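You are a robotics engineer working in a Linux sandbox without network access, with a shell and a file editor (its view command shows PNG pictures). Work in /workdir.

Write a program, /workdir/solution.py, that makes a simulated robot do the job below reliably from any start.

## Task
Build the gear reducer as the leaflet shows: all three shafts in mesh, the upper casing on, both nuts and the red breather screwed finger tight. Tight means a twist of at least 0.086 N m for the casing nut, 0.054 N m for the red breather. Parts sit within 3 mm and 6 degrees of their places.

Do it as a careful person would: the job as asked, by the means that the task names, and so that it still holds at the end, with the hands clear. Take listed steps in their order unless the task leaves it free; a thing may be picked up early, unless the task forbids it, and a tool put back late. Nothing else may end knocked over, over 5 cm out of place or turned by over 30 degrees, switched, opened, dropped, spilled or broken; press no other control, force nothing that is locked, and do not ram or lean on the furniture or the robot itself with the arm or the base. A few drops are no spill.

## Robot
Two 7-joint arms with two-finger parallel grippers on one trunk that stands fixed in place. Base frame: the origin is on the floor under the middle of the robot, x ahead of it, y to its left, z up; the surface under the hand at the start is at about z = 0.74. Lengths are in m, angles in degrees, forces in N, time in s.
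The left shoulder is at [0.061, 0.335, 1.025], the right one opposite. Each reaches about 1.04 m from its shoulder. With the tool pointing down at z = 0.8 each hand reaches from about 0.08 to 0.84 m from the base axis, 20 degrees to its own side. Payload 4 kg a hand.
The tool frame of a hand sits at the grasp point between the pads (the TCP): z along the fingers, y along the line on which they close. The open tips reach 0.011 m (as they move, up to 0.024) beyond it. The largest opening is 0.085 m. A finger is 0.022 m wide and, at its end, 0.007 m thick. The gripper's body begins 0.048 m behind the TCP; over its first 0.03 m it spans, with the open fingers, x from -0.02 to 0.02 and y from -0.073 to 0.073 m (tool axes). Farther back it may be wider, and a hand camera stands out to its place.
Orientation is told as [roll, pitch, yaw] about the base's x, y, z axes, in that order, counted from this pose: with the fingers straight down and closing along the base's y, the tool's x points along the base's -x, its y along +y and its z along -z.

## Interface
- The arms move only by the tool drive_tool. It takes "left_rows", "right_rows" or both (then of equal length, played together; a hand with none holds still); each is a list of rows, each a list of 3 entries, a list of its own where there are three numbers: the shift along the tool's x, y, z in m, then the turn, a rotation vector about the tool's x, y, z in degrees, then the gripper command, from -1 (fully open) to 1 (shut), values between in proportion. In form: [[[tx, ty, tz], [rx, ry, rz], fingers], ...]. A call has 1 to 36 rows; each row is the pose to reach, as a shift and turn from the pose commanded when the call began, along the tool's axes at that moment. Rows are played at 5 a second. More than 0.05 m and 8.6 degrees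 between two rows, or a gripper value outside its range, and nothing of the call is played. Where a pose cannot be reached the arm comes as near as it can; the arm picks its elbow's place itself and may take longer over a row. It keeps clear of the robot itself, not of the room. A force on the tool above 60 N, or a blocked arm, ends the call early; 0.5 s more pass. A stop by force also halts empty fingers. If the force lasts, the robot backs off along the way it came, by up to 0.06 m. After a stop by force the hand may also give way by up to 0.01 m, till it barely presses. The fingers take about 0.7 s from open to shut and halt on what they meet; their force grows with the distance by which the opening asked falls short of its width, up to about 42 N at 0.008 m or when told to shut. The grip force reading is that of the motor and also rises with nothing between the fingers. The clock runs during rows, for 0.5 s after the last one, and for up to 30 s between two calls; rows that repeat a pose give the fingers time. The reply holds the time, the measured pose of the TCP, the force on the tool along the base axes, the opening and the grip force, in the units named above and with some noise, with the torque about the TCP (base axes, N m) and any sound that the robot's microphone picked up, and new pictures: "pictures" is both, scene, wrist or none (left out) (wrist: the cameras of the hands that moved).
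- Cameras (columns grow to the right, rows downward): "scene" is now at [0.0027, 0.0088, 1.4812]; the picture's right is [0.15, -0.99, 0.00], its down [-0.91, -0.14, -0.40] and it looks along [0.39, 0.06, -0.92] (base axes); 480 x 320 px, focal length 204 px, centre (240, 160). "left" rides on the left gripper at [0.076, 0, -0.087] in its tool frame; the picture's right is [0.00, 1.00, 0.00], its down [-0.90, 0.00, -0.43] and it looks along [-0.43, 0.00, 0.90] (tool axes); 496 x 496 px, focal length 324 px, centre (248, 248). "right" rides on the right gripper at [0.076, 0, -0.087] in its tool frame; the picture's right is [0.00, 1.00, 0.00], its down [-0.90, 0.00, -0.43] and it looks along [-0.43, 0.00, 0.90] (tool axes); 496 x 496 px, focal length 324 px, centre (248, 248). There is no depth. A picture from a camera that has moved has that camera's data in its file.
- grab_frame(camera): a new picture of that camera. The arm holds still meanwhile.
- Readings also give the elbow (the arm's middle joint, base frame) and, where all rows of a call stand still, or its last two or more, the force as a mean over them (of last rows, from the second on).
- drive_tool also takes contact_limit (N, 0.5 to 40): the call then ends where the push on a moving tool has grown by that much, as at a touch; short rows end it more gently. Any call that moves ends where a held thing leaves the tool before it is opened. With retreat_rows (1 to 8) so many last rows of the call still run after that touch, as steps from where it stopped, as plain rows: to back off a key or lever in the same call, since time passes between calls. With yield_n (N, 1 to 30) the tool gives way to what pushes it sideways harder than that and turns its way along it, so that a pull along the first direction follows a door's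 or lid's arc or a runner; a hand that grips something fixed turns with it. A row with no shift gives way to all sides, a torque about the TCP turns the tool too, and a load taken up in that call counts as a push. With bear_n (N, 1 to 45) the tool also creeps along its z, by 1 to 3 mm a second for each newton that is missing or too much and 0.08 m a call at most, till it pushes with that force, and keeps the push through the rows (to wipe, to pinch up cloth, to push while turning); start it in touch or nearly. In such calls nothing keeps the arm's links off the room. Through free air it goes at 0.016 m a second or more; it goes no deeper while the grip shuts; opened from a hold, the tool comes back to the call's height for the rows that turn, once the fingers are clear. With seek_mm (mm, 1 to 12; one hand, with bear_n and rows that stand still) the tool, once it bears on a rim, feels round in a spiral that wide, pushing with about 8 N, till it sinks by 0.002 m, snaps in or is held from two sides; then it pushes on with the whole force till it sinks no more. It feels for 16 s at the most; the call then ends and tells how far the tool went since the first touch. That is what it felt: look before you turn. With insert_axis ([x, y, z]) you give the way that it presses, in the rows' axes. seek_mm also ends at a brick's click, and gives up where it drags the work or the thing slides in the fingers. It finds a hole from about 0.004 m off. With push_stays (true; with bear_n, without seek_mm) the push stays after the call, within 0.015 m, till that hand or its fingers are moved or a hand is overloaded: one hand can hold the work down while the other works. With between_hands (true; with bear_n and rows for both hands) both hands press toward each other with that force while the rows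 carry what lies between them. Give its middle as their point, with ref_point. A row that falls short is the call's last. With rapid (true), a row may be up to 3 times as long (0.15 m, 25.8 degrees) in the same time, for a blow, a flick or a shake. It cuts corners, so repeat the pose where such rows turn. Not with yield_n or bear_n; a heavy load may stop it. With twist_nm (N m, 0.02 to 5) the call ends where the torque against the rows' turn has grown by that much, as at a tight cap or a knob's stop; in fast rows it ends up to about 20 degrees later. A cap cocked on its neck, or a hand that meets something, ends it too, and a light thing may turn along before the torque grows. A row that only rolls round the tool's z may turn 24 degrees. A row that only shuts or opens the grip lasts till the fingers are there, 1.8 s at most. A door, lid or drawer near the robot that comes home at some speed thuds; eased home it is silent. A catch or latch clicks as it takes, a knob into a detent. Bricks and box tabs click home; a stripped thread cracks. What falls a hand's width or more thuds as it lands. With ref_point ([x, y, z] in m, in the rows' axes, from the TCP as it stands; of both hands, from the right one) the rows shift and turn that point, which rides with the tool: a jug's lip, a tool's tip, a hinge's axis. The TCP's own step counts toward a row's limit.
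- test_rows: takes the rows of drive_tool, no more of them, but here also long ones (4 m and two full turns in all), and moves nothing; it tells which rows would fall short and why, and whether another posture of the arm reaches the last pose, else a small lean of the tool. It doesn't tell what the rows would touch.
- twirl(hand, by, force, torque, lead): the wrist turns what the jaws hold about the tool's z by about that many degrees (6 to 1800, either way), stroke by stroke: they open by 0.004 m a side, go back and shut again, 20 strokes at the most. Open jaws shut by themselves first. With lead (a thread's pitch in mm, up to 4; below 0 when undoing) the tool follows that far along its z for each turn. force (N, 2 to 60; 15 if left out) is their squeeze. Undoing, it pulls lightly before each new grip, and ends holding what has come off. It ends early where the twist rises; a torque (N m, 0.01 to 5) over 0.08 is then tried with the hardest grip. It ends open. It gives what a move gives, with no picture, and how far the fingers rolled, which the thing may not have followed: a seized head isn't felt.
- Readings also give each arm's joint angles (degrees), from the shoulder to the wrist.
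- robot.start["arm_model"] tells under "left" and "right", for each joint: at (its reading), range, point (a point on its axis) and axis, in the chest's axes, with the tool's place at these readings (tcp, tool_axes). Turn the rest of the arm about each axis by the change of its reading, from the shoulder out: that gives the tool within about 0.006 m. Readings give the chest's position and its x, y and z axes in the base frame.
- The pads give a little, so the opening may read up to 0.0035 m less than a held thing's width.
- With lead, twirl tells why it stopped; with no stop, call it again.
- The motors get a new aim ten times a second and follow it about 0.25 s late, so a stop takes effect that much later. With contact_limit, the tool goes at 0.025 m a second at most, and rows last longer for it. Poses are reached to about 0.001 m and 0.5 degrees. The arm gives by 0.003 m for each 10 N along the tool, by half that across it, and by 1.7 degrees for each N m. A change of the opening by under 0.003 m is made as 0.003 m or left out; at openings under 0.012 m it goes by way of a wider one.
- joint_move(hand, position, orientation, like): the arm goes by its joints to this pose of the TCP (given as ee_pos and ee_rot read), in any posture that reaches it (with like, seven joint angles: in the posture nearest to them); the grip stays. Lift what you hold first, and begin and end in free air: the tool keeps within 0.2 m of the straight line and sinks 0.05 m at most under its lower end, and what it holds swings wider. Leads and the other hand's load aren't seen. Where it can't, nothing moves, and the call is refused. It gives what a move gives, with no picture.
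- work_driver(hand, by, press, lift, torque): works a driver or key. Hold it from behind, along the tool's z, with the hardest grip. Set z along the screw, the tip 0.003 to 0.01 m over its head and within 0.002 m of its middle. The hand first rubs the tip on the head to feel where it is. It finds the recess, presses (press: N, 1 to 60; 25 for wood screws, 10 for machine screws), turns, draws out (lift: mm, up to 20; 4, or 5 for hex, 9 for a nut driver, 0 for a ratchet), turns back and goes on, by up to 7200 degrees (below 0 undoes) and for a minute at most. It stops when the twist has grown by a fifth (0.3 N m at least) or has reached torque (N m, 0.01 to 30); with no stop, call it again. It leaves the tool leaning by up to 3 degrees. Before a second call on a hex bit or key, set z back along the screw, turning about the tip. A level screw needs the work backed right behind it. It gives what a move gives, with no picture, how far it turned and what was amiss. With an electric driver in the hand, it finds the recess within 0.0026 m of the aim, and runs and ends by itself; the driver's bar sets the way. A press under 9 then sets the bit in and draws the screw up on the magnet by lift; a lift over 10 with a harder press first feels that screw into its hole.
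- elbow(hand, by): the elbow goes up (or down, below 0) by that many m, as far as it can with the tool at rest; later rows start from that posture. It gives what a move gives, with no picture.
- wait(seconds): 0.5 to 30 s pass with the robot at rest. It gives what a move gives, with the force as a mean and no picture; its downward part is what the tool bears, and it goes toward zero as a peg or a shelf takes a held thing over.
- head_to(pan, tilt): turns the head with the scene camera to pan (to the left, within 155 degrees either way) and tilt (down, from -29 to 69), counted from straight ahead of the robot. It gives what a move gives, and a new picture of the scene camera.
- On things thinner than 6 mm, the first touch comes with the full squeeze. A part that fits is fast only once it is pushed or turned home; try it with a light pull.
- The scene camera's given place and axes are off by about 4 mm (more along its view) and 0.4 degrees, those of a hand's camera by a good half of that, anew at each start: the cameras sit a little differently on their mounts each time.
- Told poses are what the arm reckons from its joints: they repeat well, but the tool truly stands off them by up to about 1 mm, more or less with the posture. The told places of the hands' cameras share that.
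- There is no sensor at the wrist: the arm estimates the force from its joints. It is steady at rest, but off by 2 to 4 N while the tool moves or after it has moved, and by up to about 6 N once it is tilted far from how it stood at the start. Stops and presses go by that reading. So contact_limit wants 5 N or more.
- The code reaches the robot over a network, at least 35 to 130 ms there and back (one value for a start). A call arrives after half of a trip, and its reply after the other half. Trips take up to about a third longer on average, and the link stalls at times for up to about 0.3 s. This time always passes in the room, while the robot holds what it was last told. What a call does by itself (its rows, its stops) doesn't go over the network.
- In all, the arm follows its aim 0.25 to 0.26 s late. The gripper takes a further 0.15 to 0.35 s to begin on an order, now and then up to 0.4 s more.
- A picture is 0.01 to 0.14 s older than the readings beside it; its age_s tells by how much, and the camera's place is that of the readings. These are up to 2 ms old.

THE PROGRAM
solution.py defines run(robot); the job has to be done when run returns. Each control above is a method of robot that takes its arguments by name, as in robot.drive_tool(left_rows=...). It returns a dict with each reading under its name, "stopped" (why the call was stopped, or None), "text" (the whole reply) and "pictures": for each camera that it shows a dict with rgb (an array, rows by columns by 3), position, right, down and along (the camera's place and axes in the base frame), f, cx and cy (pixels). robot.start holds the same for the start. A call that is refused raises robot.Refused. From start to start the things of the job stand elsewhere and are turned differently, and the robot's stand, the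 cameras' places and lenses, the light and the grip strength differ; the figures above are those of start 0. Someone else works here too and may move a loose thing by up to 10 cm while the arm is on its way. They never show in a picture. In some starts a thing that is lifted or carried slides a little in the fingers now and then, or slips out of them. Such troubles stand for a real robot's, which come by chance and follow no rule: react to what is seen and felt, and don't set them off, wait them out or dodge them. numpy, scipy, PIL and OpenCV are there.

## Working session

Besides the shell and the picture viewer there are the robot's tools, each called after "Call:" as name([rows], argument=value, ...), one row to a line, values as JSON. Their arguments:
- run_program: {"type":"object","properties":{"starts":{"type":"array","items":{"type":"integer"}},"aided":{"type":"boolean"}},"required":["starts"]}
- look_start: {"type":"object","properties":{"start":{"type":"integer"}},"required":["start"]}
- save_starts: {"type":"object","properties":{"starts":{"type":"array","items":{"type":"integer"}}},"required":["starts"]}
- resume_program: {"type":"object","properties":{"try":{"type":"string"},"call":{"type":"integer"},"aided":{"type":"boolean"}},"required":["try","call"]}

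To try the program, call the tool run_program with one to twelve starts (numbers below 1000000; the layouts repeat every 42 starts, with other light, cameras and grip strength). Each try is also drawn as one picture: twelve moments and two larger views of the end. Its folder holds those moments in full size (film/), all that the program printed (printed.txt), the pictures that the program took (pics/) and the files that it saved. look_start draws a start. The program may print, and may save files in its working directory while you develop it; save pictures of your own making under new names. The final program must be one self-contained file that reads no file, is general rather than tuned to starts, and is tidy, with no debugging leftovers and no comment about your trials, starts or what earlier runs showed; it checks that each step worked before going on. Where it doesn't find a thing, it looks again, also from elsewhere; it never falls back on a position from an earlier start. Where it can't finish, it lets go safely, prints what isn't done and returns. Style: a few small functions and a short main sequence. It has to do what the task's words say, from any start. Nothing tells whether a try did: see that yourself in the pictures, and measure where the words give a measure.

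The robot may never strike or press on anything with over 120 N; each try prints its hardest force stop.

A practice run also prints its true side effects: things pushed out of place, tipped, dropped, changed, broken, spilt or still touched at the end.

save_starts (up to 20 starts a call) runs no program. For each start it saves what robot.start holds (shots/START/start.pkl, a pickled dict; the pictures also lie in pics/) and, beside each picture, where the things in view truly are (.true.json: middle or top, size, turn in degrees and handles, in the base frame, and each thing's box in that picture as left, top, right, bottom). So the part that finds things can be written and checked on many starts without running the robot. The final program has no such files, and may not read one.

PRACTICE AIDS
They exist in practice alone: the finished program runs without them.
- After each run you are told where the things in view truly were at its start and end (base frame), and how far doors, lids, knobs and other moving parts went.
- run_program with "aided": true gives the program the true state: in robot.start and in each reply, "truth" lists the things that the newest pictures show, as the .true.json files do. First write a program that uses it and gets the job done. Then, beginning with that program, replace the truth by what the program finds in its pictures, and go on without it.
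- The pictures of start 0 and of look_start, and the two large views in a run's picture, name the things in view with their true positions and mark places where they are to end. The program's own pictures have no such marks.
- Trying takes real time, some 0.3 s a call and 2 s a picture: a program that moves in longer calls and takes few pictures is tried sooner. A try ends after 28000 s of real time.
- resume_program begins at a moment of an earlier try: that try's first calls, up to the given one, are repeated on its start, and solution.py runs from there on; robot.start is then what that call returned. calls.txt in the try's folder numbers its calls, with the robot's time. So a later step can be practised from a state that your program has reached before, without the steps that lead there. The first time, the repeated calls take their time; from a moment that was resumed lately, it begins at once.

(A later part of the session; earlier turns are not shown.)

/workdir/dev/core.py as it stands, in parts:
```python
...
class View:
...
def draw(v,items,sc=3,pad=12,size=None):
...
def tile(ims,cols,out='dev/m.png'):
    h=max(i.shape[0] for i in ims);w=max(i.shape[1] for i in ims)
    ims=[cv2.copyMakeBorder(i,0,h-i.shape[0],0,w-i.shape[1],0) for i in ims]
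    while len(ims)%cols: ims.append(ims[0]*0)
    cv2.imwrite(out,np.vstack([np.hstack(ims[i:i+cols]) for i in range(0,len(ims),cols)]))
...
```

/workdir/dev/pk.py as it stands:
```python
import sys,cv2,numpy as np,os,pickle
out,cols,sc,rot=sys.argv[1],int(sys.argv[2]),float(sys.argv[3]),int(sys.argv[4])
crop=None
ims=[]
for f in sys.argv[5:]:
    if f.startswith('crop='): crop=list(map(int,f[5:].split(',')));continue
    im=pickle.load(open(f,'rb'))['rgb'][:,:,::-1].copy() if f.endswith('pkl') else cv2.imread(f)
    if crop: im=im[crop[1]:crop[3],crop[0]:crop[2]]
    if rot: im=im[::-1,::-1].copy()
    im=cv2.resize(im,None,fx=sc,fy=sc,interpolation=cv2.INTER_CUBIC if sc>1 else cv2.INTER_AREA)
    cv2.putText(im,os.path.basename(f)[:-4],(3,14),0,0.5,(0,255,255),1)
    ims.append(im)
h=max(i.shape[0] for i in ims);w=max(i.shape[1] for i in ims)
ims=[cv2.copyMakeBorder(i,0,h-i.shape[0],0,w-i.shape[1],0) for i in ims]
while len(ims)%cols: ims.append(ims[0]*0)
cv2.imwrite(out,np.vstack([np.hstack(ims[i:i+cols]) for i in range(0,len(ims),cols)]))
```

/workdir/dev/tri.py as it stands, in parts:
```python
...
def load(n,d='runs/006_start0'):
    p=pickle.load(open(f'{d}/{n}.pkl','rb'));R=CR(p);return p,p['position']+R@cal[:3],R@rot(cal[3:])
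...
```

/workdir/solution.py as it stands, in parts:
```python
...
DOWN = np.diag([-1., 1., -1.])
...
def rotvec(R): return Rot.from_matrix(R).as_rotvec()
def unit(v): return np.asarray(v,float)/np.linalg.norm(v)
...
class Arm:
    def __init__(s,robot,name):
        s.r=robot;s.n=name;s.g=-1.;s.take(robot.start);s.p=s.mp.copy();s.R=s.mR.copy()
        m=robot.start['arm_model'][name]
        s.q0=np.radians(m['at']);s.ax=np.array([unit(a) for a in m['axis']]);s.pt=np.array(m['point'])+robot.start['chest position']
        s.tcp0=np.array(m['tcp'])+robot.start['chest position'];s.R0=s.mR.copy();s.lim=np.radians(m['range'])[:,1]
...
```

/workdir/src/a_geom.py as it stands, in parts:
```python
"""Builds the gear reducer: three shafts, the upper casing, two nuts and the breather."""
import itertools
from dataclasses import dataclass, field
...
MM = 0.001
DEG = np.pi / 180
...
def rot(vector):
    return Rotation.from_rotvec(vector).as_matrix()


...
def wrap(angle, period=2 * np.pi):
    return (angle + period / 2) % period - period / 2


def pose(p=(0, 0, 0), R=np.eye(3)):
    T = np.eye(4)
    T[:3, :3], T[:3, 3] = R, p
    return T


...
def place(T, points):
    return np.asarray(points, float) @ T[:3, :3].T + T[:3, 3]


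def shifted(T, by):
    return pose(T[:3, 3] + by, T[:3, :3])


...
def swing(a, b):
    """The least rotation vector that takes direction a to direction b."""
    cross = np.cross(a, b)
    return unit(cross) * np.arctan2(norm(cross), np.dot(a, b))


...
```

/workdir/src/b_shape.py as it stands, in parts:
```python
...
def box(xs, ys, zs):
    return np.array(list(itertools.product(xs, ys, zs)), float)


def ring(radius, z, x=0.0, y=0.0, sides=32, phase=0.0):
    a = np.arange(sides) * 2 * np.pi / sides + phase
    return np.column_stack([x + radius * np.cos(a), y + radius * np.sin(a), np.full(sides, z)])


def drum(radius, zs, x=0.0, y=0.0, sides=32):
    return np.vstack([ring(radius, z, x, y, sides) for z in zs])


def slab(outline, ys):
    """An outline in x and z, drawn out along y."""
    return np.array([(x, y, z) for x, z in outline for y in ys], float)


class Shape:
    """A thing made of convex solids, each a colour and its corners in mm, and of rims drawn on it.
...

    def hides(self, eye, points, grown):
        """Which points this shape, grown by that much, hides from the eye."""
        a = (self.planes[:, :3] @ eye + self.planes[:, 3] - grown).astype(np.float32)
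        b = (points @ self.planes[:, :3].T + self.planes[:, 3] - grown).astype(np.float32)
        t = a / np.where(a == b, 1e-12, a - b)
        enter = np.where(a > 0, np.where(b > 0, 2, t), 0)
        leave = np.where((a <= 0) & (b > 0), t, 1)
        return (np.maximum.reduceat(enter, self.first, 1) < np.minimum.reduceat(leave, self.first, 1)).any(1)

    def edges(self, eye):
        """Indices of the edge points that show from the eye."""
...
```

View /workdir/dev/m2.png

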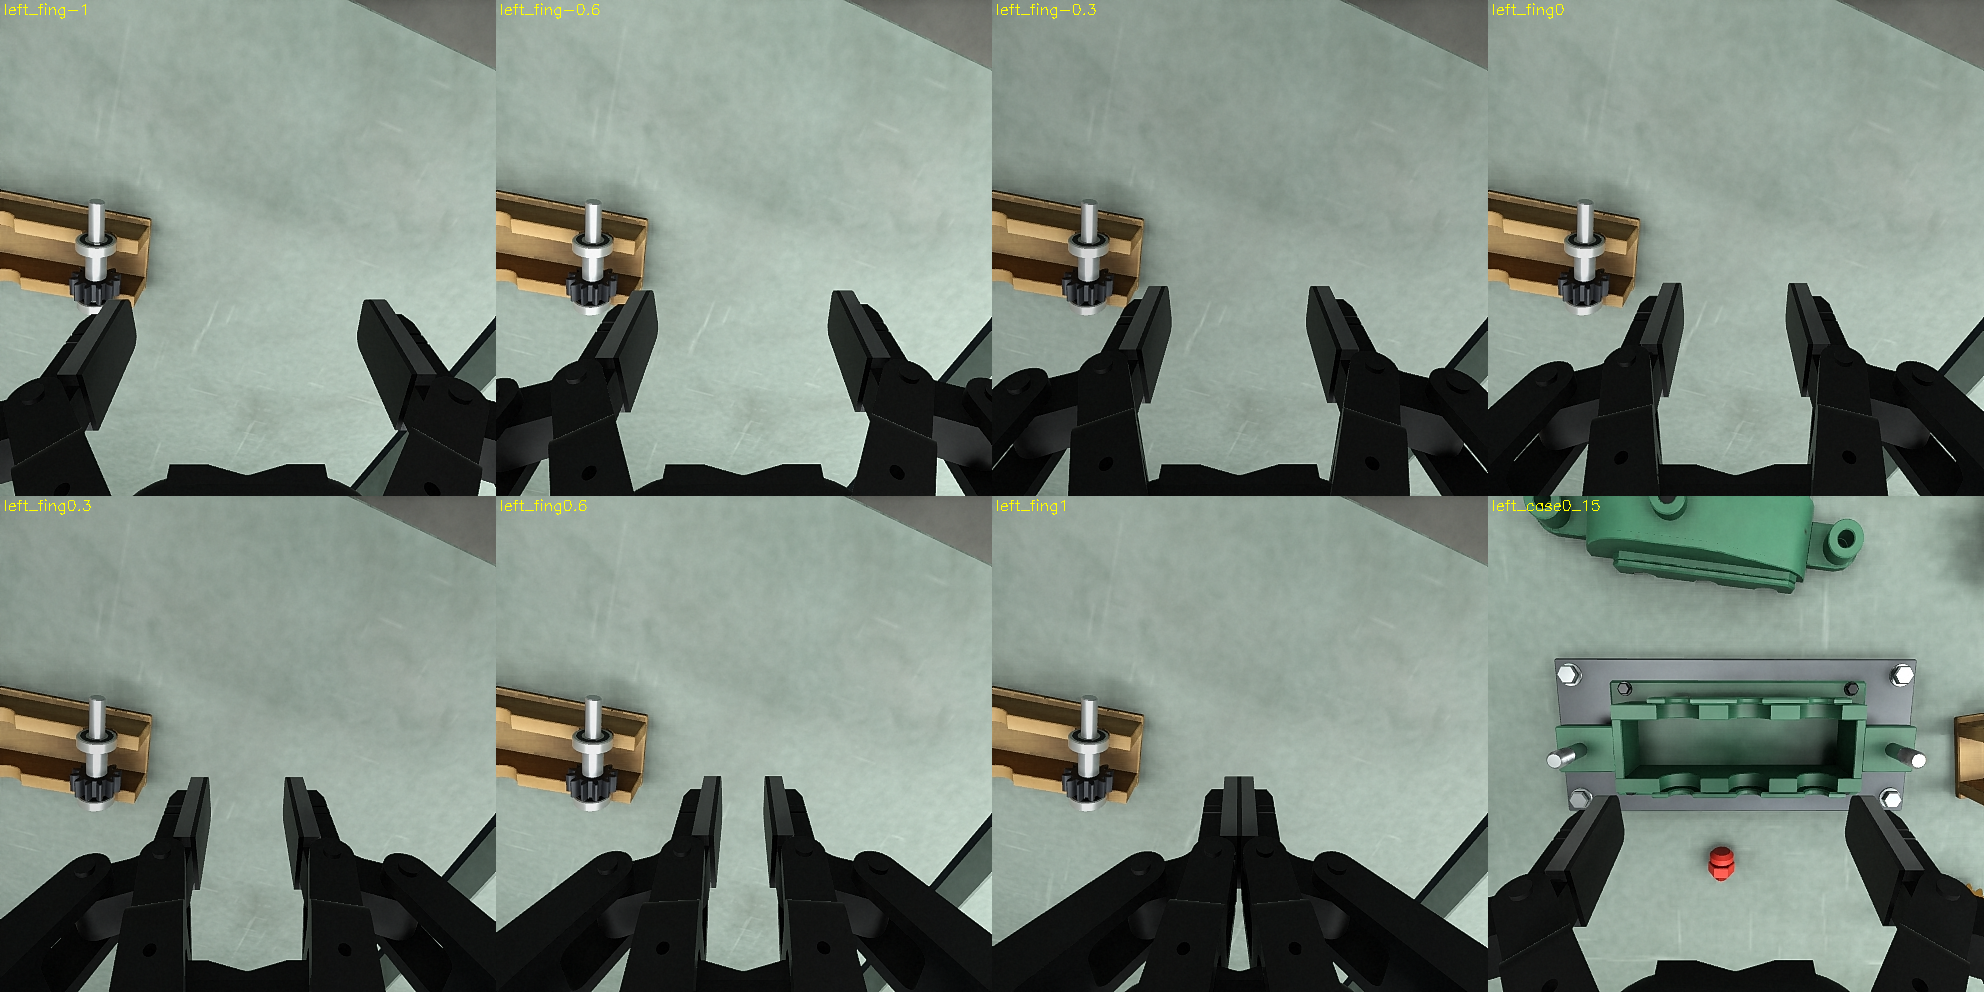

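```bash
cd /workdir; cat > src/c_parts.py <<'E'

# ---------------------------------------------------------------- the parts (mm)

STUDS = (100, -100)
SEATS = {"output": 37, "counter": -8, "pinion": -53}
PLATE, BOSS, BREATHER_X, BREATHER_Z = 54, 21, 14, 46.6
BOTH = (-1, 1)


def lower_casing():
    """Origin in the split plane, midway between the studs; x towards the output end."""
    solids = [("steel", box((-134, 134), (-59.8, 59.8), (-53, -43.4))),
              ("green", box((-96, 91.3), (-44, 44), (-43.4, -38.4)))]
    solids += [("green", box(xs, (-19.2, 19.2), (-38.4, 0))) for xs in ((-82, -76.4), (73, 79))]
    seats = sorted(SEATS.values())
    walls = [-82, *[x + s * 13.5 for x in seats for s in BOTH], 79]
    lips = [-72, *[x + s * 8 for x in seats for s in BOTH], 56]
    for s in BOTH:
        solids += [("green", box((s * 114.9, -82 if s < 0 else 79), (-14.8, 14.8), (-10.6, 0))),
                   ("steel", drum(4.6, (0, 30.9), s * STUDS[0])),
                   ("green", box((-82, 79), (s * 19.2, s * 28.3), (-38.4, -12)))]
        for i in range(0, 8, 2):
            a, b = walls[i:i + 2]
            outline = [(a, 0), (b, 0), (min(b + 9, 79), -12), (max(a - 9, -82), -12)]
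            solids += [("green", slab(outline, (s * 19.2, s * 28.3))),
                       ("green", box(lips[i:i + 2], (s * 29.8, s * 32.3), (-7, 0.4)))]
    return Shape(solids, step=3 * MM)


def upper_casing():
    """Origin and axes as those of the lower casing, once it is on."""
    hood = [(x + r * np.cos(a), r * np.sin(a))
            for x, r in ((-55, 24.5), (-8.9, 38.75), (37.7, 38.75)) for a in np.linspace(0, np.pi, 17)]
    sides = [(-71.4, 0), (-71.4, 12.3), (-66.4, 17.3), (50.2, 17.3), (55.2, 12.3), (55.2, 0)]
    solids = [slab(hood, (-23.75, 23.75)), slab(sides, (-33, 33)), drum(10.4, (30, BREATHER_Z), BREATHER_X),
              np.vstack([drum(13.9, (0, 6.4), x) for x in STUDS]), *[drum(11.8, (6.4, BOSS), x) for x in STUDS]]
    holes = [ring(5.7, BOSS, x) for x in STUDS] + [ring(5.7, BREATHER_Z, BREATHER_X)]
    return Shape([("green", s) for s in solids], [(hole, 1) for hole in holes], step=2 * MM)


def gear(colour, teeth, side, phase=0.0):
    zs, pitch = (2.1 * side, 15.9 * side), 1.25 * teeth
    flank = ((pitch - 3.6, 2.2 if teeth > 12 else 1.8), (pitch - 0.4, 1.9), (pitch + 2.25, 0.65))
    tooth = np.array([(x, s * y, z) for x, y in flank for s in BOTH for z in zs])
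    turns = np.arange(teeth) * 2 * np.pi / teeth + phase
    return [(colour, drum(pitch - 3.15, zs, sides=24))] + [(colour, tooth @ rot(Z * a).T) for a in turns]


def shaft(gears, end=None):
    """Origin midway between the bearings, z along the axis, the long end towards -z."""
    solids = [drum(12.85, (s * 20.4, s * 27.7)) for s in BOTH] + [drum(7, (-20.4, 20.4), sides=24)]
    solids += [drum(4.8, (-27.7, -end), sides=24)] if end else []
    seals = [(ring(r, s * 27.7), s) for s in BOTH for r in (7, 10.5)]
    return Shape([("steel", s) for s in solids] + gears, seals)


def breather():
    """Origin under the hexagon, z towards the cap."""
    return Shape([("red", drum(4.45, (-7, 0))), ("red", drum(10.9, (0, 8.8), sides=6)),
                  ("steel", drum(6, (8.8, 11.85))),
                  ("red", np.vstack([drum(9.85, (11.85, 16)), ring(6.65, 18.85)]))], step=MM)


def tip_reach(width):
    """How far the finger tips reach beyond the TCP at an opening, both in m."""
    return np.sqrt(0.0575 ** 2 - (width / 2 - 0.0055) ** 2) - 0.033


@functools.cache
def hand_shape(width):
    """The gripper at an opening in whole mm, with its camera and the wrist, in the tool's axes."""
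    y, t = width / 2, tip_reach(width * MM) / MM
    solids = [box((-20, 20), (-38, 38), (-78, -48)), drum(44, (-150, -78), sides=12),
              drum(48, (-350, -150), sides=12)]
    for s in BOTH:
        pad = [(k * x, z) for k in BOTH for x, z in ((11, t - 37.5), (11, t - 3), (8, t))]
        solids += [slab(pad, (s * y, s * (y + 7.5))),
                   box((-7.5, 7.5), (s * (y + 7.5), s * (y + 14)), (t - 40, t - 5))]
        for half, ends in ((19.5, ((y + 7.5, t - 44), (12.7, -77))), (13.5, ((y + 25, t - 51), (y + 7.5, t - 44))),
                           (13.5, ((y + 25, t - 51), (62, -85), (31, -85)))):
            solids += [np.vstack([drum(7, (-half, half), s * a, b, sides=8)[:, [2, 0, 1]] for a, b in ends])]
    return Shape([("black", s) for s in solids], step=4 * MM)


LOWER, UPPER, BREATHER = lower_casing(), upper_casing(), breather()
SHAFTS = {"output": shaft(gear("gold", 24, 1), 58),
          "counter": shaft(gear("steel", 24, 1) + gear("steel", 12, -1, -7.5 * DEG)),
          "pinion": shaft(gear("steel", 12, 1), 55.8)}
NUT = Shape([("steel", drum(9.4, (-4.8, 4.8), sides=6))], [(ring(5.9, s * 4.8), s) for s in BOTH], step=MM)
BLOCK = Shape([("white", box((-25, 25), (-22, 22), (-11.5, 0)))], [(ring(5.6, 0), 1)])
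REST = Shape([("wood", box((-105, 105), (-34, 34), (0, 4)))]
             + [("wood", box((-105, 105), (s * 19.5, s * 28.5), (4, 36))) for s in BOTH], step=3 * MM)
E
sed -i 's/^import itertools/import functools\nimport itertools/' src/a_geom.py
cat > dev/t1.py <<'E'
exec(open('dev/core.py').read());exec(open('src/c_parts.py').read())
cals=pickle.load(open('dev/cals.pkl','rb'))
ims=[]
for g in (-1,-0.3,0.6):
    p=pickle.load(open(f'runs/007_start3/left_fing{g}.pkl','rb'));v=View(p,cals[3,'left'][1]);T=pose(p['tcp'],p['R'])
    v.rgb=(255*(v.rgb/255.)**0.5).astype(np.uint8)
    sh=hand_shape(round(p['w']*1e3));im=draw(v,[(sh,T)],sc=2.5,pad=0);ims.append(im[-600:])
tile(ims,1)
E
python3 dev/t1.py
```

```text
(no output)
```

View /workdir/dev/m.png

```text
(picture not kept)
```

```bash
cd /workdir; ls runs/007_start3/film; python3 -c "
import cv2,glob
f=sorted(glob.glob('runs/007_start3/film/*'));print(cv2.imread(f[3]).shape)"
```

```text
00_0s.png
01_16s.png
02_28s.png
03_46s.png
04_57s.png
05_71s.png
06_84s.png
07_96s.png
08_109s.png
09_132s.png
10_150s.png
11_163s.png
(400, 640, 3)
```

```bash
cd /workdir; python3 dev/pk.py dev/m.png 3 1 0 runs/007_start3/film/0[1-9]*.png
```

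```text
(no output)
```

View /workdir/dev/m.png

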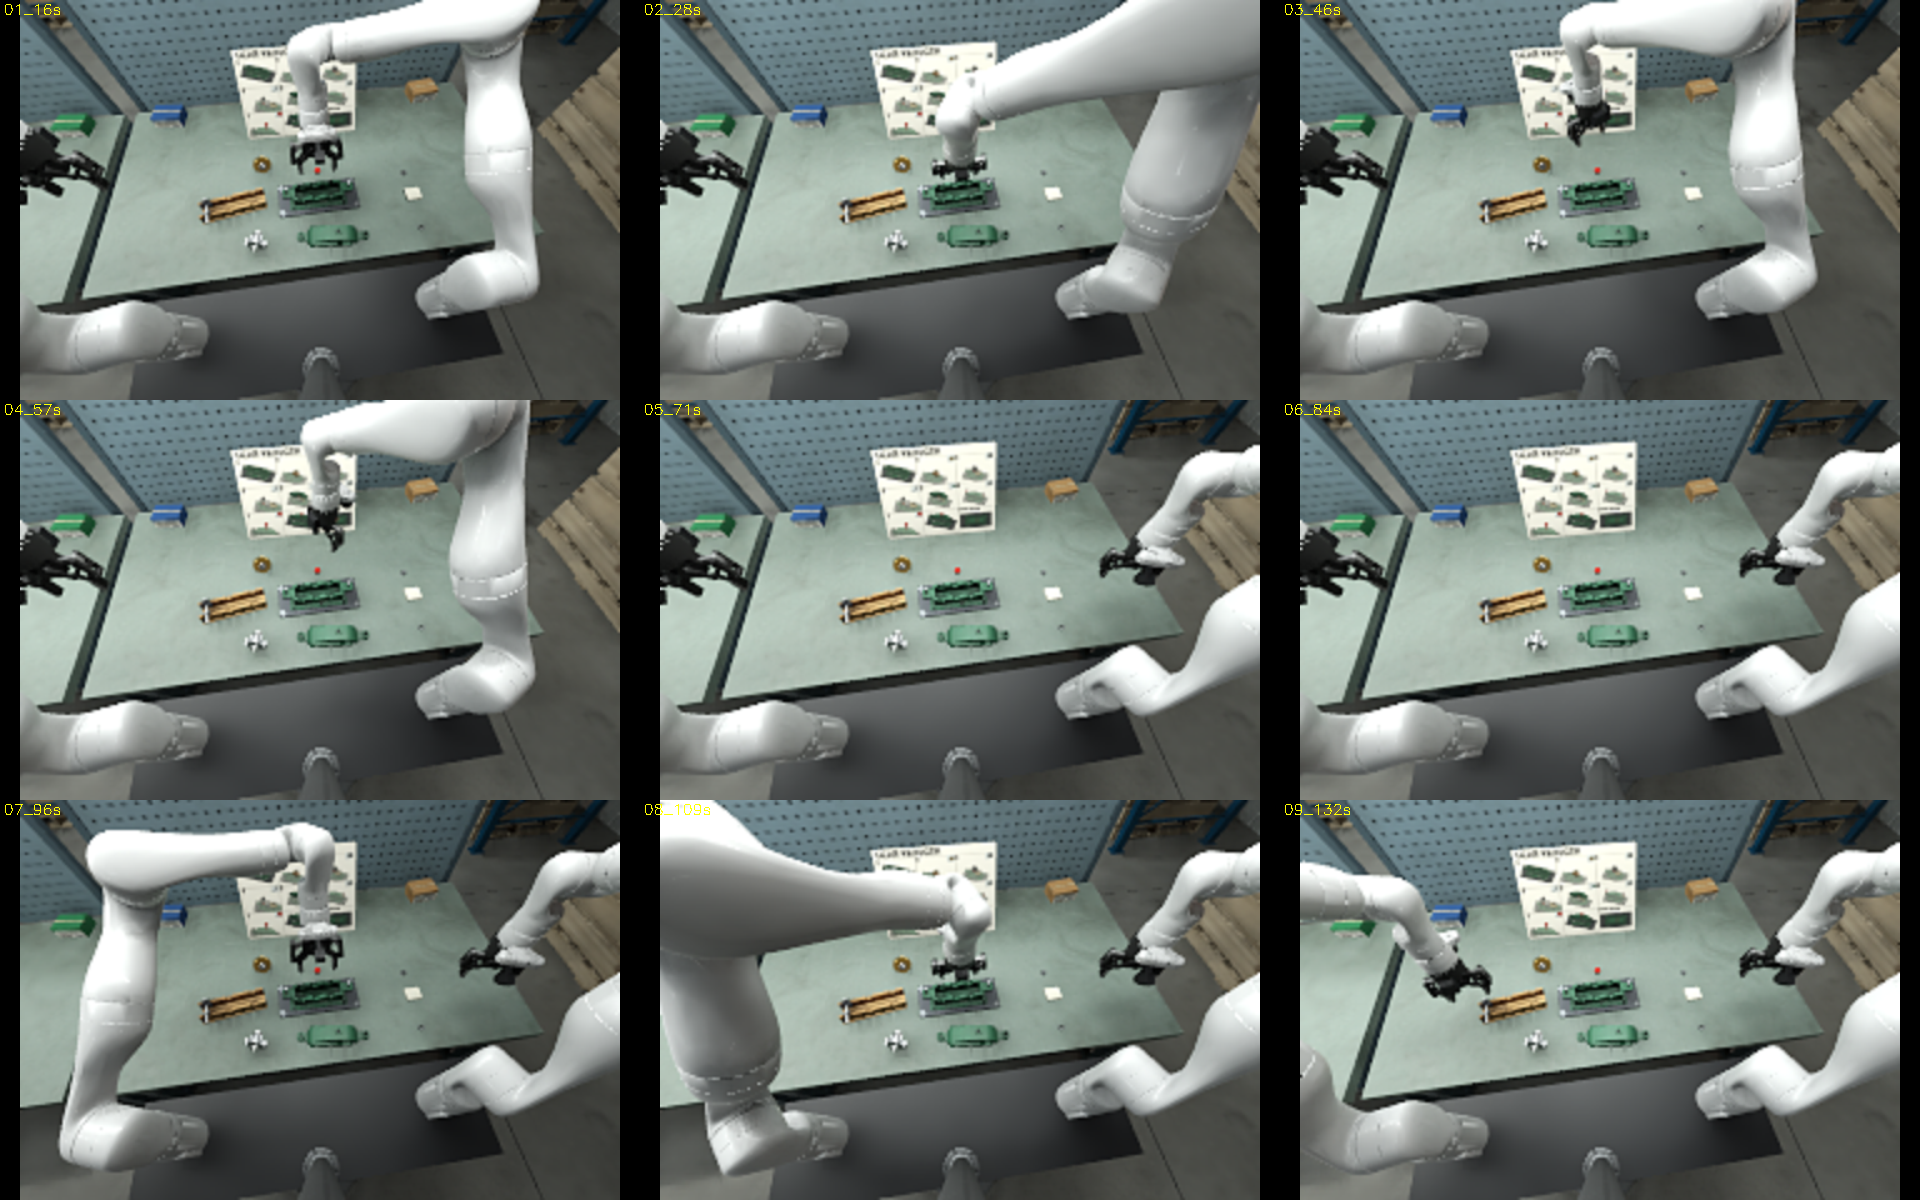

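```bash
cd /workdir; python3 - <<'E'
s=open('src/c_parts.py').read()
s=s.replace('''              drum(48, (-350, -150), sides=12)]''','''              drum(48, (-350, -150), sides=12), box((40, 80), (-45, 45), (-160, -120)),
              slab(((40, -120), (40, -108), (88, -85), (95, -120)), (-22, 22))]''')
open('src/c_parts.py','w').write(s)
E
cat > src/d_sight.py <<'E'

# ---------------------------------------------------------------- fitting shapes to pictures

LENS = pose((0.076, 0, -0.087), rot(-Y * 25.7 * DEG) @ rot(Z * 90 * DEG))
FREE, LEVEL = (20, 20, 20, 30, 30, 30), (20, 20, 20, 0.05, 0.05, 30)


def camera_pose(picture):
    u, _, vt = np.linalg.svd(np.column_stack([picture["right"], picture["down"], picture["along"]]))
    return pose(picture["position"], u @ vt)


class View:
    """A picture with the pose of its camera, and the things (shape, pose) known to be in the way."""

    def __init__(self, picture, mount=np.eye(4), blockers=()):
        self.told, self.mount, self.blockers = camera_pose(picture), mount, list(blockers)
        self.rgb, self.f = picture["rgb"], picture["f"]
        self.centre = np.array([picture["cx"], picture["cy"]]) - 0.5
        self.size = np.array(self.rgb.shape[1::-1])
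        r, g, b = cv2.split(cv2.GaussianBlur(self.rgb.astype(np.float32), (0, 0), 0.7))
        channels = np.dstack([(r + g + b) / 3, 2 * g - r - b, r - b])
        self.slopes = [cv2.Scharr(channels, -1, i, 1 - i) / 32 for i in (1, 0)]

    @property
    def T(self):
        return self.told @ self.mount

    @property
    def eye(self):
        return self.T[:3, 3]

    def pixels(self, points):
        q = place(inv(self.T), points)
        return q[..., :2] / np.maximum(q[..., 2:], MM) * self.f + self.centre

    def on_plane(self, pixels, z):
        rays = np.insert((np.asarray(pixels) - self.centre) / self.f, 2, 1, axis=-1) @ self.T[:3, :3].T
        return self.eye + rays * (z - self.eye[2]) / np.minimum(rays[..., 2:], -0.01)

    def shows(self, points, others=()):
        """Which points lie in the picture with nothing in front of them."""
        uv = self.pixels(points)
        free = np.all((uv > 3) & (uv < self.size - 4), axis=1)
        for shape, T in [*self.blockers, *others]:
            if free.any() and shape.near_line(place(inv(T), self.eye), place(inv(T), points[free])):
                free[free] = ~shape.hides(place(inv(T), self.eye), place(inv(T), points[free]), 0.2 * MM)
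        return free

    def edges_of(self, shape, T, others=()):
        index = shape.edges(place(inv(T), self.eye))
        return index[self.shows(place(T, shape.points[index]), others)]

    def match(self, points, tangents, sigma):
        """For each edge point: the nearest edge's offset, its weight, and how the point's shift changes it."""
        uv = self.pixels(points)
        along = self.pixels(points + tangents * 0.1 * MM) - uv
        n = along[:, ::-1] * (1, -1) / np.maximum(norm(along, axis=1, keepdims=True), 1e-9)
        steps = np.arange(-np.ceil(2.5 * sigma) - 1, np.ceil(2.5 * sigma) + 2)
        grid = (uv[:, None] + steps[:, None] * n[:, None]).astype(np.float32)
        gx, gy = [cv2.remap(g, grid, None, cv2.INTER_LINEAR) for g in self.slopes]
        across = norm(gx * n[:, 0, None, None] + gy * n[:, 1, None, None], axis=2)
        parallel = (across ** 2 / (np.sum(gx ** 2 + gy ** 2, 2) + 1e-6))[:, 1:-1]
        low, mid, high = across[:, :-2], across[:, 1:-1], across[:, 2:]
        offset = steps[1:-1] + np.clip(0.5 * (low - high) / np.minimum(low - 2 * mid + high, -1e-6), -0.5, 0.5)
        weight = (mid >= low) * (mid > high) * mid ** 2 / (mid ** 2 + 36) * parallel ** 3
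        weight = weight * np.exp(-0.5 * (offset / sigma) ** 2)
        best = np.arange(len(uv)), weight.argmax(1)
        q = place(inv(self.T), points)
        rate = np.column_stack([n, -np.sum(n * q[:, :2], 1) / q[:, 2]]) * self.f / q[:, 2:] @ self.T[:3, :3].T
        return offset[best], weight[best], rate


def stiffness(slack, axes=np.eye(3)):
    """The pull that keeps a pose within this slack (three mm, three degrees) along these axes."""
    both = np.kron(np.eye(2), axes)
    return both @ np.diag((np.array(slack) * np.repeat((MM, DEG), 3)) ** -2.0) @ both.T


def nudged(T, step):
    return pose(T[:3, 3] + step[:3], rot(step[3:6]) @ T[:3, :3])


def refine(shape, T, views, slack=FREE, sigmas=(4, 3, 2, 1.5, 1, 1), others=(), axes=np.eye(3)):
    """The pose near T at which the shape's edges lie on those of the pictures, and how well in each (0 to 1)."""
    start, seen_at, pull = T, None, stiffness(slack, axes)
    for sigma in sigmas:
        if seen_at is None or np.any(np.array(gap(T, seen_at)) > (1.5 * MM, 2 * DEG)):
            seen_at, indices = T, [view.edges_of(shape, T, others) for view in views]
        H, b = pull.copy(), -pull @ np.r_[T[:3, 3] - start[:3, 3], rotvec(T[:3, :3] @ start[:3, :3].T)]
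        scores = np.zeros(len(views))
        for k, (view, index) in enumerate(zip(views, indices)):
            if len(index) > 10:
                points = place(T, shape.points[index])
                offset, weight, rate = view.match(points, shape.tangents[index] @ T[:3, :3].T, sigma)
                J = np.hstack([rate, np.cross(points - T[:3, 3], rate)])
                H += (J.T * weight) @ J / sigma ** 2
                b += (J.T * weight) @ offset / sigma ** 2
                scores[k] = weight.mean()
        T = nudged(T, np.linalg.solve(H, b))
    return T, scores


def fit_mount(views, T):
    """The true seat of a camera on its hand, the lower casing's pose and the score, from views of the casing."""
    seat, height = np.zeros(6), T[2, 3]
    for sigma in (6, 6, 5, 4, 4, 3, 3, 2, 2, 1.5, 1, 1, 1):
        H = np.zeros((12, 12))
        H[:6, :6], H[6:, 6:] = stiffness((100, 100, 0.02, 0.001, 0.001, 30)), stiffness((5, 5, 5, 1, 1, 1))
        b, weights = np.r_[0, 0, H[2, 2] * (height - T[2, 3]), np.zeros(9)], []
        for view in views:
            view.mount = nudged(np.eye(4), seat)
            index = view.edges_of(LOWER, T)
            points = place(T, LOWER.points[index])
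            offset, weight, rate = view.match(points, LOWER.tangents[index] @ T[:3, :3].T, sigma)
            R = view.T[:3, :3]
            J = np.hstack([rate, np.cross(points - T[:3, 3], rate), -rate @ R, -np.cross(points - view.eye, rate) @ R])
            H += (J.T * weight) @ J / sigma ** 2
            b += (J.T * weight) @ offset / sigma ** 2
            weights.append(weight.mean())
        step = np.linalg.solve(H, b)
        T, seat = nudged(T, step), seat + step[6:]
    return nudged(np.eye(4), seat), T, min(weights)
E
python3 - <<'E'
s=open('/workdir/src/b_shape.py').read()
s=s.replace('''    def hides(self''','''    def near_line(self, eye, points):
        """Whether a line from the eye to any of the points passes through the sphere round this shape."""
        rays = points - eye
        t = np.clip(-rays @ eye / np.sum(rays ** 2, 1), 0, 1)
        return norm(eye + rays * t[:, None], axis=1).min() < self.radius

    def hides(self''')
open('/workdir/src/b_shape.py','w').write(s)
E
cat > src/f_arm.py <<'E'

# ---------------------------------------------------------------- the arms

OPEN = 0.085
POSTURE = np.radians([0, 45, -45, 85, 30, 80, 0])


class Failed(Exception):
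    """A step did not work."""


def lean_and_yaw(R):
    lean = swing(-Z, R[:, 2])
    upright = rot(-lean) @ R @ DOWN
    return lean, np.arctan2(upright[1, 0], upright[0, 0])


def downward(yaw):
    return rot(Z * yaw) @ DOWN


def backed(T, by):
    """A tool pose drawn back along the fingers."""
    return shifted(T, -T[:3, 2] * by)


class Arm:
    """One arm: its last readings, its kinematics and its moves."""

    def __init__(self, robot, side):
        self.robot, self.side, self.sign = robot, side, 1 if side == "left" else -1
        self.read(robot.start)
        model, chest = robot.start["arm_model"][side], np.array(robot.start["chest position"])
        self.zero, self.limits = np.radians(model["at"]), np.radians(model["range"])
        self.axes, self.pivots = np.array([unit(a) for a in model["axis"]]), model["point"] + chest
        self.rest = pose(model["tcp"] + chest, self.T[:3, :3])
        self.lens = inv(self.T) @ camera_pose(robot.start["pictures"][side])
        self.mount, self.opening = np.eye(4), OPEN

    def read(self, reply):
        angles = Rotation.from_euler("xyz", reply[self.side + "_ee_rot"], degrees=True)
        self.T = pose(reply[self.side + "_ee_pos"], angles.as_matrix() @ DOWN)
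        self.joints, self.width = np.radians(reply[self.side + "_joint angles"]), reply[self.side + "_width"]
        self.force, self.reply = np.array(reply[self.side + "_wrist_force"]), reply

    def forward(self, joints):
        """The tool's places, axes and Jacobians for rows of joint angles."""
        R, t = np.tile(np.eye(3), (len(joints), 1, 1)), np.zeros((len(joints), 3))
        axes, pivots = [], []
        for axis, pivot, angles in zip(self.axes, self.pivots, (joints - self.zero).T):
            axes.append(R @ axis)
            pivots.append(R @ pivot + t)
            R = R @ rot(np.outer(angles, axis))
            t = pivots[-1] - R @ pivot
        p, axes = R @ self.rest[:3, 3] + t, np.array(axes)
        J = np.concatenate([np.cross(axes, p - np.array(pivots)), 0.3 * axes], axis=2)
        return p, R @ self.rest[:3, :3], J.transpose(1, 2, 0)

    def solve(self, poses):
        """Joint angles for tool poses, and the angle left to the nearest limit (below 0: out of reach)."""
        poses = np.array(poses)
        joints = np.tile(POSTURE, (len(poses), 1))
        for k in range(40):
            p, R, J = self.forward(joints)
            error = np.hstack([poses[:, :3, 3] - p, 0.3 * rotvec(poses[:, :3, :3] @ R.transpose(0, 2, 1))])
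            ease = np.array([1, 1, 1, 1, 1, 1, 0.01]) * 0.02 * 0.8 ** k + 1e-5
            b = np.einsum("nij,ni->nj", J, error) + ease * (POSTURE - joints)
            step = np.linalg.solve(J.transpose(0, 2, 1) @ J + np.diag(ease + 3e-4), b[..., None])[..., 0]
            joints += step / np.maximum(1, abs(step).max(1, keepdims=True) / 0.4)
            joints[:, 3], joints[:, 6] = np.maximum(joints[:, 3], 0.1), wrap(joints[:, 6])
        spare = np.minimum(joints - self.limits[:, 0], self.limits[:, 1] - joints)
        spare[:, 3] = np.minimum(spare[:, 3], joints[:, 3] - 15 * DEG)
        return joints, np.minimum(spare.min(1), abs(joints[:, 5]) - 12 * DEG) - (norm(error, axis=1) > 2 * MM)

    def path(self, A, B, step=0.04, turn=8 * DEG):
        """Poses from A to B; the hand turns the way round that its last joint allows."""
        (lean, yaw), (lean_b, yaw_b) = lean_and_yaw(A[:3, :3]), lean_and_yaw(B[:3, :3])
        spin, length = wrap(yaw_b - yaw), gap(A, B)[0]
        if abs(spin) > 10 * DEG or length > 0.1:
            wanted = self.sign * (self.joints[6] - self.solve([B])[0][0, 6])
            spin = wanted + wrap(spin - wanted)
        count = int(max(length / step, (abs(spin) + norm(lean_b - lean)) / turn)) + 1
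        return [pose(A[:3, 3] + (B[:3, 3] - A[:3, 3]) * k, rot(lean + (lean_b - lean) * k) @ downward(yaw + spin * k))
                for k in np.arange(1, count + 1) / count]

    def drive(self, poses, **options):
        """Plays the poses; says whether the last was reached."""
        fingers = float(np.clip(1 - 2 * self.opening / OPEN, -1, 1))
        while poses:
            steps = [inv(self.T) @ T for T in poses[:36]]
            count = next((k for k, T in enumerate(steps) if gap(np.eye(4), T)[1] > 160 * DEG), len(steps))
            rows = [[T[:3, 3].tolist(), (rotvec(T[:3, :3]) / DEG).tolist(), fingers] for T in steps[:count]]
            self.read(self.robot.drive_tool(**{self.side + "_rows": rows}, **options))
            far, askew = gap(self.T, poses[count - 1])
            if self.reply["stopped"] or far > 5 * MM or askew > 3 * DEG:
                return False
            poses = poses[count:]
        return True

    def go(self, *targets, **speed):
        poses = [self.T]
        for target in targets:
            poses += self.path(poses[-1], target, **speed)
        if not self.drive(poses[1:] + poses[-1:]):
            raise Failed(f"the {self.side} arm did not get where it was sent")

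    def settle(self, target):
        """Takes up what is left of the way to a pose."""
        for _ in range(3):
            if np.any(np.array(gap(self.T, target)) > (0.25 * MM, 0.15 * DEG)):
                self.go(target, step=0.01, turn=3 * DEG)

    def feel(self, target, limit=10, step=4 * MM):
        """Moves gently to the target or to a touch; gives the distance that is left."""
        self.drive(self.path(self.T, target, step, 3 * DEG), contact_limit=limit)
        return gap(self.T, target)[0]

    def fingers(self, opening):
        self.opening = opening
        self.drive([self.T] * 3)

    def body(self, T=None, width=None):
        return hand_shape(round((self.width if width is None else width) / MM)), self.T if T is None else T

    def picture(self):
        picture = self.robot.grab_frame(camera=self.side)["pictures"][self.side]
        view = View(picture, self.mount, [self.body(camera_pose(picture) @ inv(self.lens))])
        view.tool = view.blockers[0][1]
        return view
E
cat > dev/build.py <<'E'
import sys,glob
parts=sorted(glob.glob('/workdir/src/*.py'))+sys.argv[1:]
open('/workdir/solution.py','w').write('\n'.join(open(f).read().rstrip('\n')+'\n' for f in parts))
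E
cat > dev/lib.py <<'E'
import glob,pickle,json,time
for _f in sorted(glob.glob('/workdir/src/*.py')): exec(compile(open(_f).read(),_f,'exec'))
def draw(v,items,sc=3,pad=12,size=None,gamma=1):
    U=[]
    for sh,T in items:
        i=v.edges_of(sh,T,[it for it in items if it[1] is not T]);U.append(v.pixels(place(T,sh.points[i])))
    U=np.vstack(U) if U else np.zeros((0,2))
    if len(U) and pad is not None: lo=np.maximum(U.min(0)-pad,0).astype(int);hi=np.minimum(U.max(0)+pad,v.size).astype(int)
    else: lo=np.zeros(2,int);hi=v.size
    if size: sc=size/max(hi-lo)
    im=cv2.resize(v.rgb[lo[1]:hi[1],lo[0]:hi[0],::-1],None,fx=sc,fy=sc,interpolation=cv2.INTER_CUBIC)
    if gamma!=1: im=(255*(im/255.)**gamma).astype(np.uint8)
    for u in ((U-lo+0.5)*sc-0.5): cv2.circle(im,tuple((u*8).astype(int)),6,(255,0,255),-1,cv2.LINE_AA,3)
    return im
def tile(ims,cols,out='dev/m.png'):
    h=max(i.shape[0] for i in ims);w=max(i.shape[1] for i in ims)
    ims=[cv2.copyMakeBorder(i,0,h-i.shape[0],0,w-i.shape[1],0) for i in ims]
    while len(ims)%cols: ims.append(ims[0]*0)
    cv2.imwrite(out,np.vstack([np.hstack(ims[i:i+cols]) for i in range(0,len(ims),cols)]))
class Fake:
    def __init__(s,n): s.start=pickle.load(open(f'/workdir/shots/{n}/start.pkl','rb'))
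E
cat > dev/t2.py <<'E'
exec(open('dev/lib.py').read())
r=Fake(0)
for s in ('left','right'):
    a=Arm(r,s);print(a.lens.round(4),LENS.round(4))
    t=time.time();P=[pose((x,y*a.sign,0.78),downward(w*DEG*a.sign)) for x,y in ((0.3,0.3),(0.5,0),(0.58,-0.15),(0.75,0.1),(0.75,0.3),(0.25,-0.1),(0.25,0.5)) for w in (0,90,180)]
    q,m=a.solve(P);print(time.time()-t)
    for p,qq,mm in list(zip(P,q,m))[::2]: print(p[:2,3],np.degrees(qq).round(),round(mm/DEG))
E
python3 dev/t2.py
```

```text
[[-1.000e-04 -9.018e-01 -4.321e-01  7.610e-02]
 [ 1.000e+00 -3.000e-04  5.000e-04 -3.000e-04]
 [-6.000e-04 -4.321e-01  9.018e-01 -8.690e-02]
 [ 0.000e+00  0.000e+00  0.000e+00  1.000e+00]] [[ 0.     -0.9011 -0.4337  0.076 ]
 [ 1.      0.      0.      0.    ]
 [ 0.     -0.4337  0.9011 -0.087 ]
 [ 0.      0.      0.      1.    ]]
0.010462522506713867
[0.3 0.3] [-34.  43. -58. 142.  74.  37.  93.] 3
[0.3 0.3] [-19.  32. -34. 143.  61.  20. -70.] 2
[0.5 0. ] [ 13.  58. -45.  82.  45.  59.  21.] 47
[ 0.58 -0.15] [ 35.  76. -42.  29.  41.  82. 126.] 14
[ 0.58 -0.15] [ 35.  75. -36.  29.  35.  81. -52.] 14
[0.75 0.1 ] [ 15.  81. -37.  13.  37.  88.  67.] -2
[0.75 0.3 ] [ -8.  73. -42.  38.  41.  78. 163.] 12
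[0.75 0.3 ] [ -7.  72. -34.  38.  33.  76. -14.] 23
[ 0.25 -0.1 ] [ 36.  54. -51. 100.  52.  53. -19.] 41
[0.25 0.5 ] [ -44.   28.   -2.  141.    5.   11. -143.] -1
[0.25 0.5 ] [-56.  29. -18. 141.  37.  14.   4.] 2
[[ 1.000e-04 -9.021e-01 -4.316e-01  7.570e-02]
 [ 1.000e+00  6.000e-04 -1.000e-03  8.000e-04]
 [ 1.100e-03 -4.316e-01  9.021e-01 -8.650e-02]
 [ 0.000e+00  0.000e+00  0.000e+00  1.000e+00]] [[ 0.     -0.9011 -0.4337  0.076 ]
 [ 1.      0.      0.      0.    ]
 [ 0.     -0.4337  0.9011 -0.087 ]
 [ 0.      0.      0.      1.    ]]
0.009935617446899414
[ 0.3 -0.3] [-34.  43. -58. 142.  74.  37.  93.] 3
[ 0.3 -0.3] [-19.  32. -35. 143.  61.  20. -71.] 2
[0.5 0. ] [ 13.  58. -45.  82.  45.  59.  21.] 47
[0.58 0.15] [ 34.  76. -42.  29.  41.  82. 126.] 14
[0.58 0.15] [ 35.  75. -36.  29.  35.  81. -52.] 14
[ 0.75 -0.1 ] [ 15.  81. -37.  14.  37.  88.  67.] -1
[ 0.75 -0.3 ] [ -8.  73. -42.  38.  41.  78. 163.] 12
[ 0.75 -0.3 ] [ -7.  72. -34.  38.  33.  76. -14.] 23
[0.25 0.1 ] [ 36.  54. -51. 100.  52.  53. -19.] 41
[ 0.25 -0.5 ] [ -44.   28.   -2.  141.    5.   11. -143.] -1
[ 0.25 -0.5 ] [-56.  29. -18. 141.  37.  14.   4.] 2
```

```bash
cd /workdir; cat > dev/t3.py <<'E'
exec(open('dev/lib.py').read())
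for st in (3,7):
  for h in ('left','right'):
    a=Arm(Fake(st),h);d=inv(LENS)@a.lens;print(st,h,'start',(a.lens[:3,3]*1e3).round(1),np.degrees(rotvec(d[:3,:3])).round(2))
    for f in sorted(glob.glob(f'runs/007_start{st}/{h}_[cf]*.pkl'))[::2]:
        p=pickle.load(open(f,'rb'));L=inv(pose(p['tcp'],p['R']))@camera_pose(p);d=inv(LENS)@L
        print('   ',f[-18:],(L[:3,3]*1e3).round(1),np.degrees(rotvec(d[:3,:3])).round(2))
E
python3 dev/t3.py
```

```text
3 left start [ 75.9   0.6 -86.9] [ 0.12 -0.03 -0.05]
    left_case0_-15.pkl [ 76.1   0.2 -87. ] [ 0.21 -0.02  0.01]
    ft_case180_-15.pkl [ 75.4  -0.5 -87. ] [ 0.3   0.09 -0.01]
    eft_case90_-15.pkl [ 75.3   0.  -86.8] [ 0.21 -0.04 -0.1 ]
    /left_fing-0.3.pkl [ 75.7   0.4 -87. ] [ 0.18 -0.03 -0.01]
    t3/left_fing-1.pkl [ 75.6   0.2 -86.9] [ 0.18 -0.03 -0.01]
    3/left_fing0.6.pkl [ 75.7   0.4 -87. ] [ 0.18 -0.03 -0.01]
    rt3/left_fing1.pkl [ 75.7   0.4 -87. ] [ 0.18 -0.03 -0.01]
3 right start [ 75.5   0.1 -86.3] [ 0.19 -0.02 -0.09]
    ight_case0_-15.pkl [ 75.7   0.1 -86.3] [ 0.15  0.01 -0.08]
    ht_case180_-15.pkl [ 76.1  -0.  -86.4] [0.25 0.1  0.  ]
    ght_case90_-15.pkl [ 76.3   0.2 -86.4] [0.14 0.14 0.01]
    right_fing-0.3.pkl [ 75.3   0.4 -86.2] [ 0.11 -0.04 -0.06]
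    3/right_fing-1.pkl [ 75.3   0.4 -86.2] [ 0.11 -0.04 -0.07]
    /right_fing0.6.pkl [ 75.3   0.4 -86.2] [ 0.12 -0.04 -0.06]
    t3/right_fing1.pkl [ 75.3   0.4 -86.2] [ 0.12 -0.04 -0.06]
7 left start [ 75.5   0.5 -86.7] [0.1  0.   0.13]
    left_case0_-15.pkl [ 75.4   0.2 -86.7] [ 0.18 -0.03  0.14]
    ft_case180_-15.pkl [ 75.8  -0.2 -87.3] [ 0.3  -0.02  0.12]
    eft_case90_-15.pkl [ 76.4  -0.6 -87.2] [ 0.18 -0.05  0.  ]
    /left_fing-0.3.pkl [ 75.2   0.1 -87.2] [ 0.17 -0.03  0.04]
    t7/left_fing-1.pkl [ 75.2   0.1 -87.2] [ 0.17 -0.03  0.04]
    7/left_fing0.6.pkl [ 75.2   0.1 -87.2] [ 0.18 -0.03  0.04]
    rt7/left_fing1.pkl [ 75.2   0.1 -87.1] [ 0.17 -0.03  0.04]
7 right start [ 75.2  -0.6 -86.3] [0.15 0.04 0.11]
    ight_case0_-15.pkl [ 75.5  -0.3 -86.4] [ 0.19 -0.07  0.02]
    ht_case180_-15.pkl [ 76.    0.3 -86.5] [ 0.3  -0.02 -0.  ]
    ght_case90_-15.pkl [ 75.6   0.1 -86.2] [ 0.27 -0.02  0.08]
    right_fing-0.3.pkl [ 75.3  -0.1 -86.3] [0.12 0.03 0.04]
    7/right_fing-1.pkl [ 75.3   0.  -86.3] [ 0.12 -0.02  0.13]
    /right_fing0.6.pkl [ 75.3  -0.1 -86.5] [0.22 0.02 0.04]
    t7/right_fing1.pkl [ 75.3  -0.1 -86.3] [0.12 0.02 0.04]
```

```bash
cd /workdir; cat > dev/t4.py <<'E'
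exec(open('dev/lib.py').read())
cals=pickle.load(open('dev/cals.pkl','rb'))
for st in (3,7,20):
  for h in ('left','right'):
    raws=[pickle.load(open(f,'rb')) for f in sorted(glob.glob(f'runs/007_start{st}/{h}_case*.pkl'))]
    for mode in (0,1):
        V=[]
        for p in raws:
            v=View(p,blockers=[(hand_shape(85),pose(p['tcp'],p['R']))])
            if mode: v.told=pose(p['tcp'],p['R'])@LENS
            V.append(v)
        T=cals[st,h][0].copy();T[2,3]=0.794
        t=time.time();M,T,s=fit_mount(V,T);t=time.time()-t
        d=np.array([refine(LOWER,T,[v],LEVEL,(1.5,1,1))[0][:3,3]-T[:3,3] for v in V])*1e3
        L=(np.mean([inv(pose(p['tcp'],p['R']))@v.T for p,v in zip(raws,V)],0))
        print(st,h,mode,(T[:3,3]*1e3).round(2),np.degrees(rotvec(T[:3,:3]))[2].round(2),(L[:3,3]*1e3).round(2),round(s,3),d.std(0).round(2),round(t,1))
E
python3 dev/t4.py
```

```text
3 left 0 [430.11 -57.98 793.95] -89.99 [ 7.645e+01 -7.000e-02 -8.849e+01] 0.547 [0.13 0.11 0.33] 0.6
3 left 1 [430.27 -58.12 793.97] -90.02 [ 76.44  -0.45 -88.58] 0.568 [0.11 0.11 0.26] 0.6
3 right 0 [430.63 -57.9  793.92] -90.02 [ 75.16   0.23 -85.09] 0.516 [0.2  0.18 0.27] 0.6
3 right 1 [430.04 -57.85 793.95] -90.38 [ 75.61   0.73 -84.96] 0.524 [0.18 0.1  0.22] 0.6
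7 left 0 [480.4   42.25 793.96] -90.12 [ 73.27   1.38 -87.09] 0.542 [0.12 0.18 0.31] 0.5
7 left 1 [479.94  42.08 793.98] -89.94 [ 73.35   0.92 -87.13] 0.543 [0.09 0.16 0.28] 0.6
7 right 0 [480.23  41.71 793.92] -90.29 [ 74.52   2.78 -87.79] 0.502 [0.21 0.18 0.37] 0.6
7 right 1 [479.77  42.   793.96] -89.91 [ 74.94   1.72 -87.71] 0.56 [0.13 0.16 0.32] 0.5
20 left 0 [430.91 -58.44 793.98] -89.9 [ 76.15  -0.39 -90.01] 0.506 [0.1  0.16 0.42] 0.6
20 left 1 [430.84 -57.82 793.99] -89.71 [ 75.87  -0.78 -90.11] 0.497 [0.16 0.17 0.36] 0.5
20 right 0 [429.62 -58.47 793.96] -90.23 [ 7.594e+01 -7.000e-02 -8.837e+01] 0.469 [0.17 0.21 0.29] 0.5
20 right 1 [430.06 -57.96 793.95] -89.74 [ 76.21  -0.78 -88.31] 0.476 [0.1  0.18 0.28] 0.5
```

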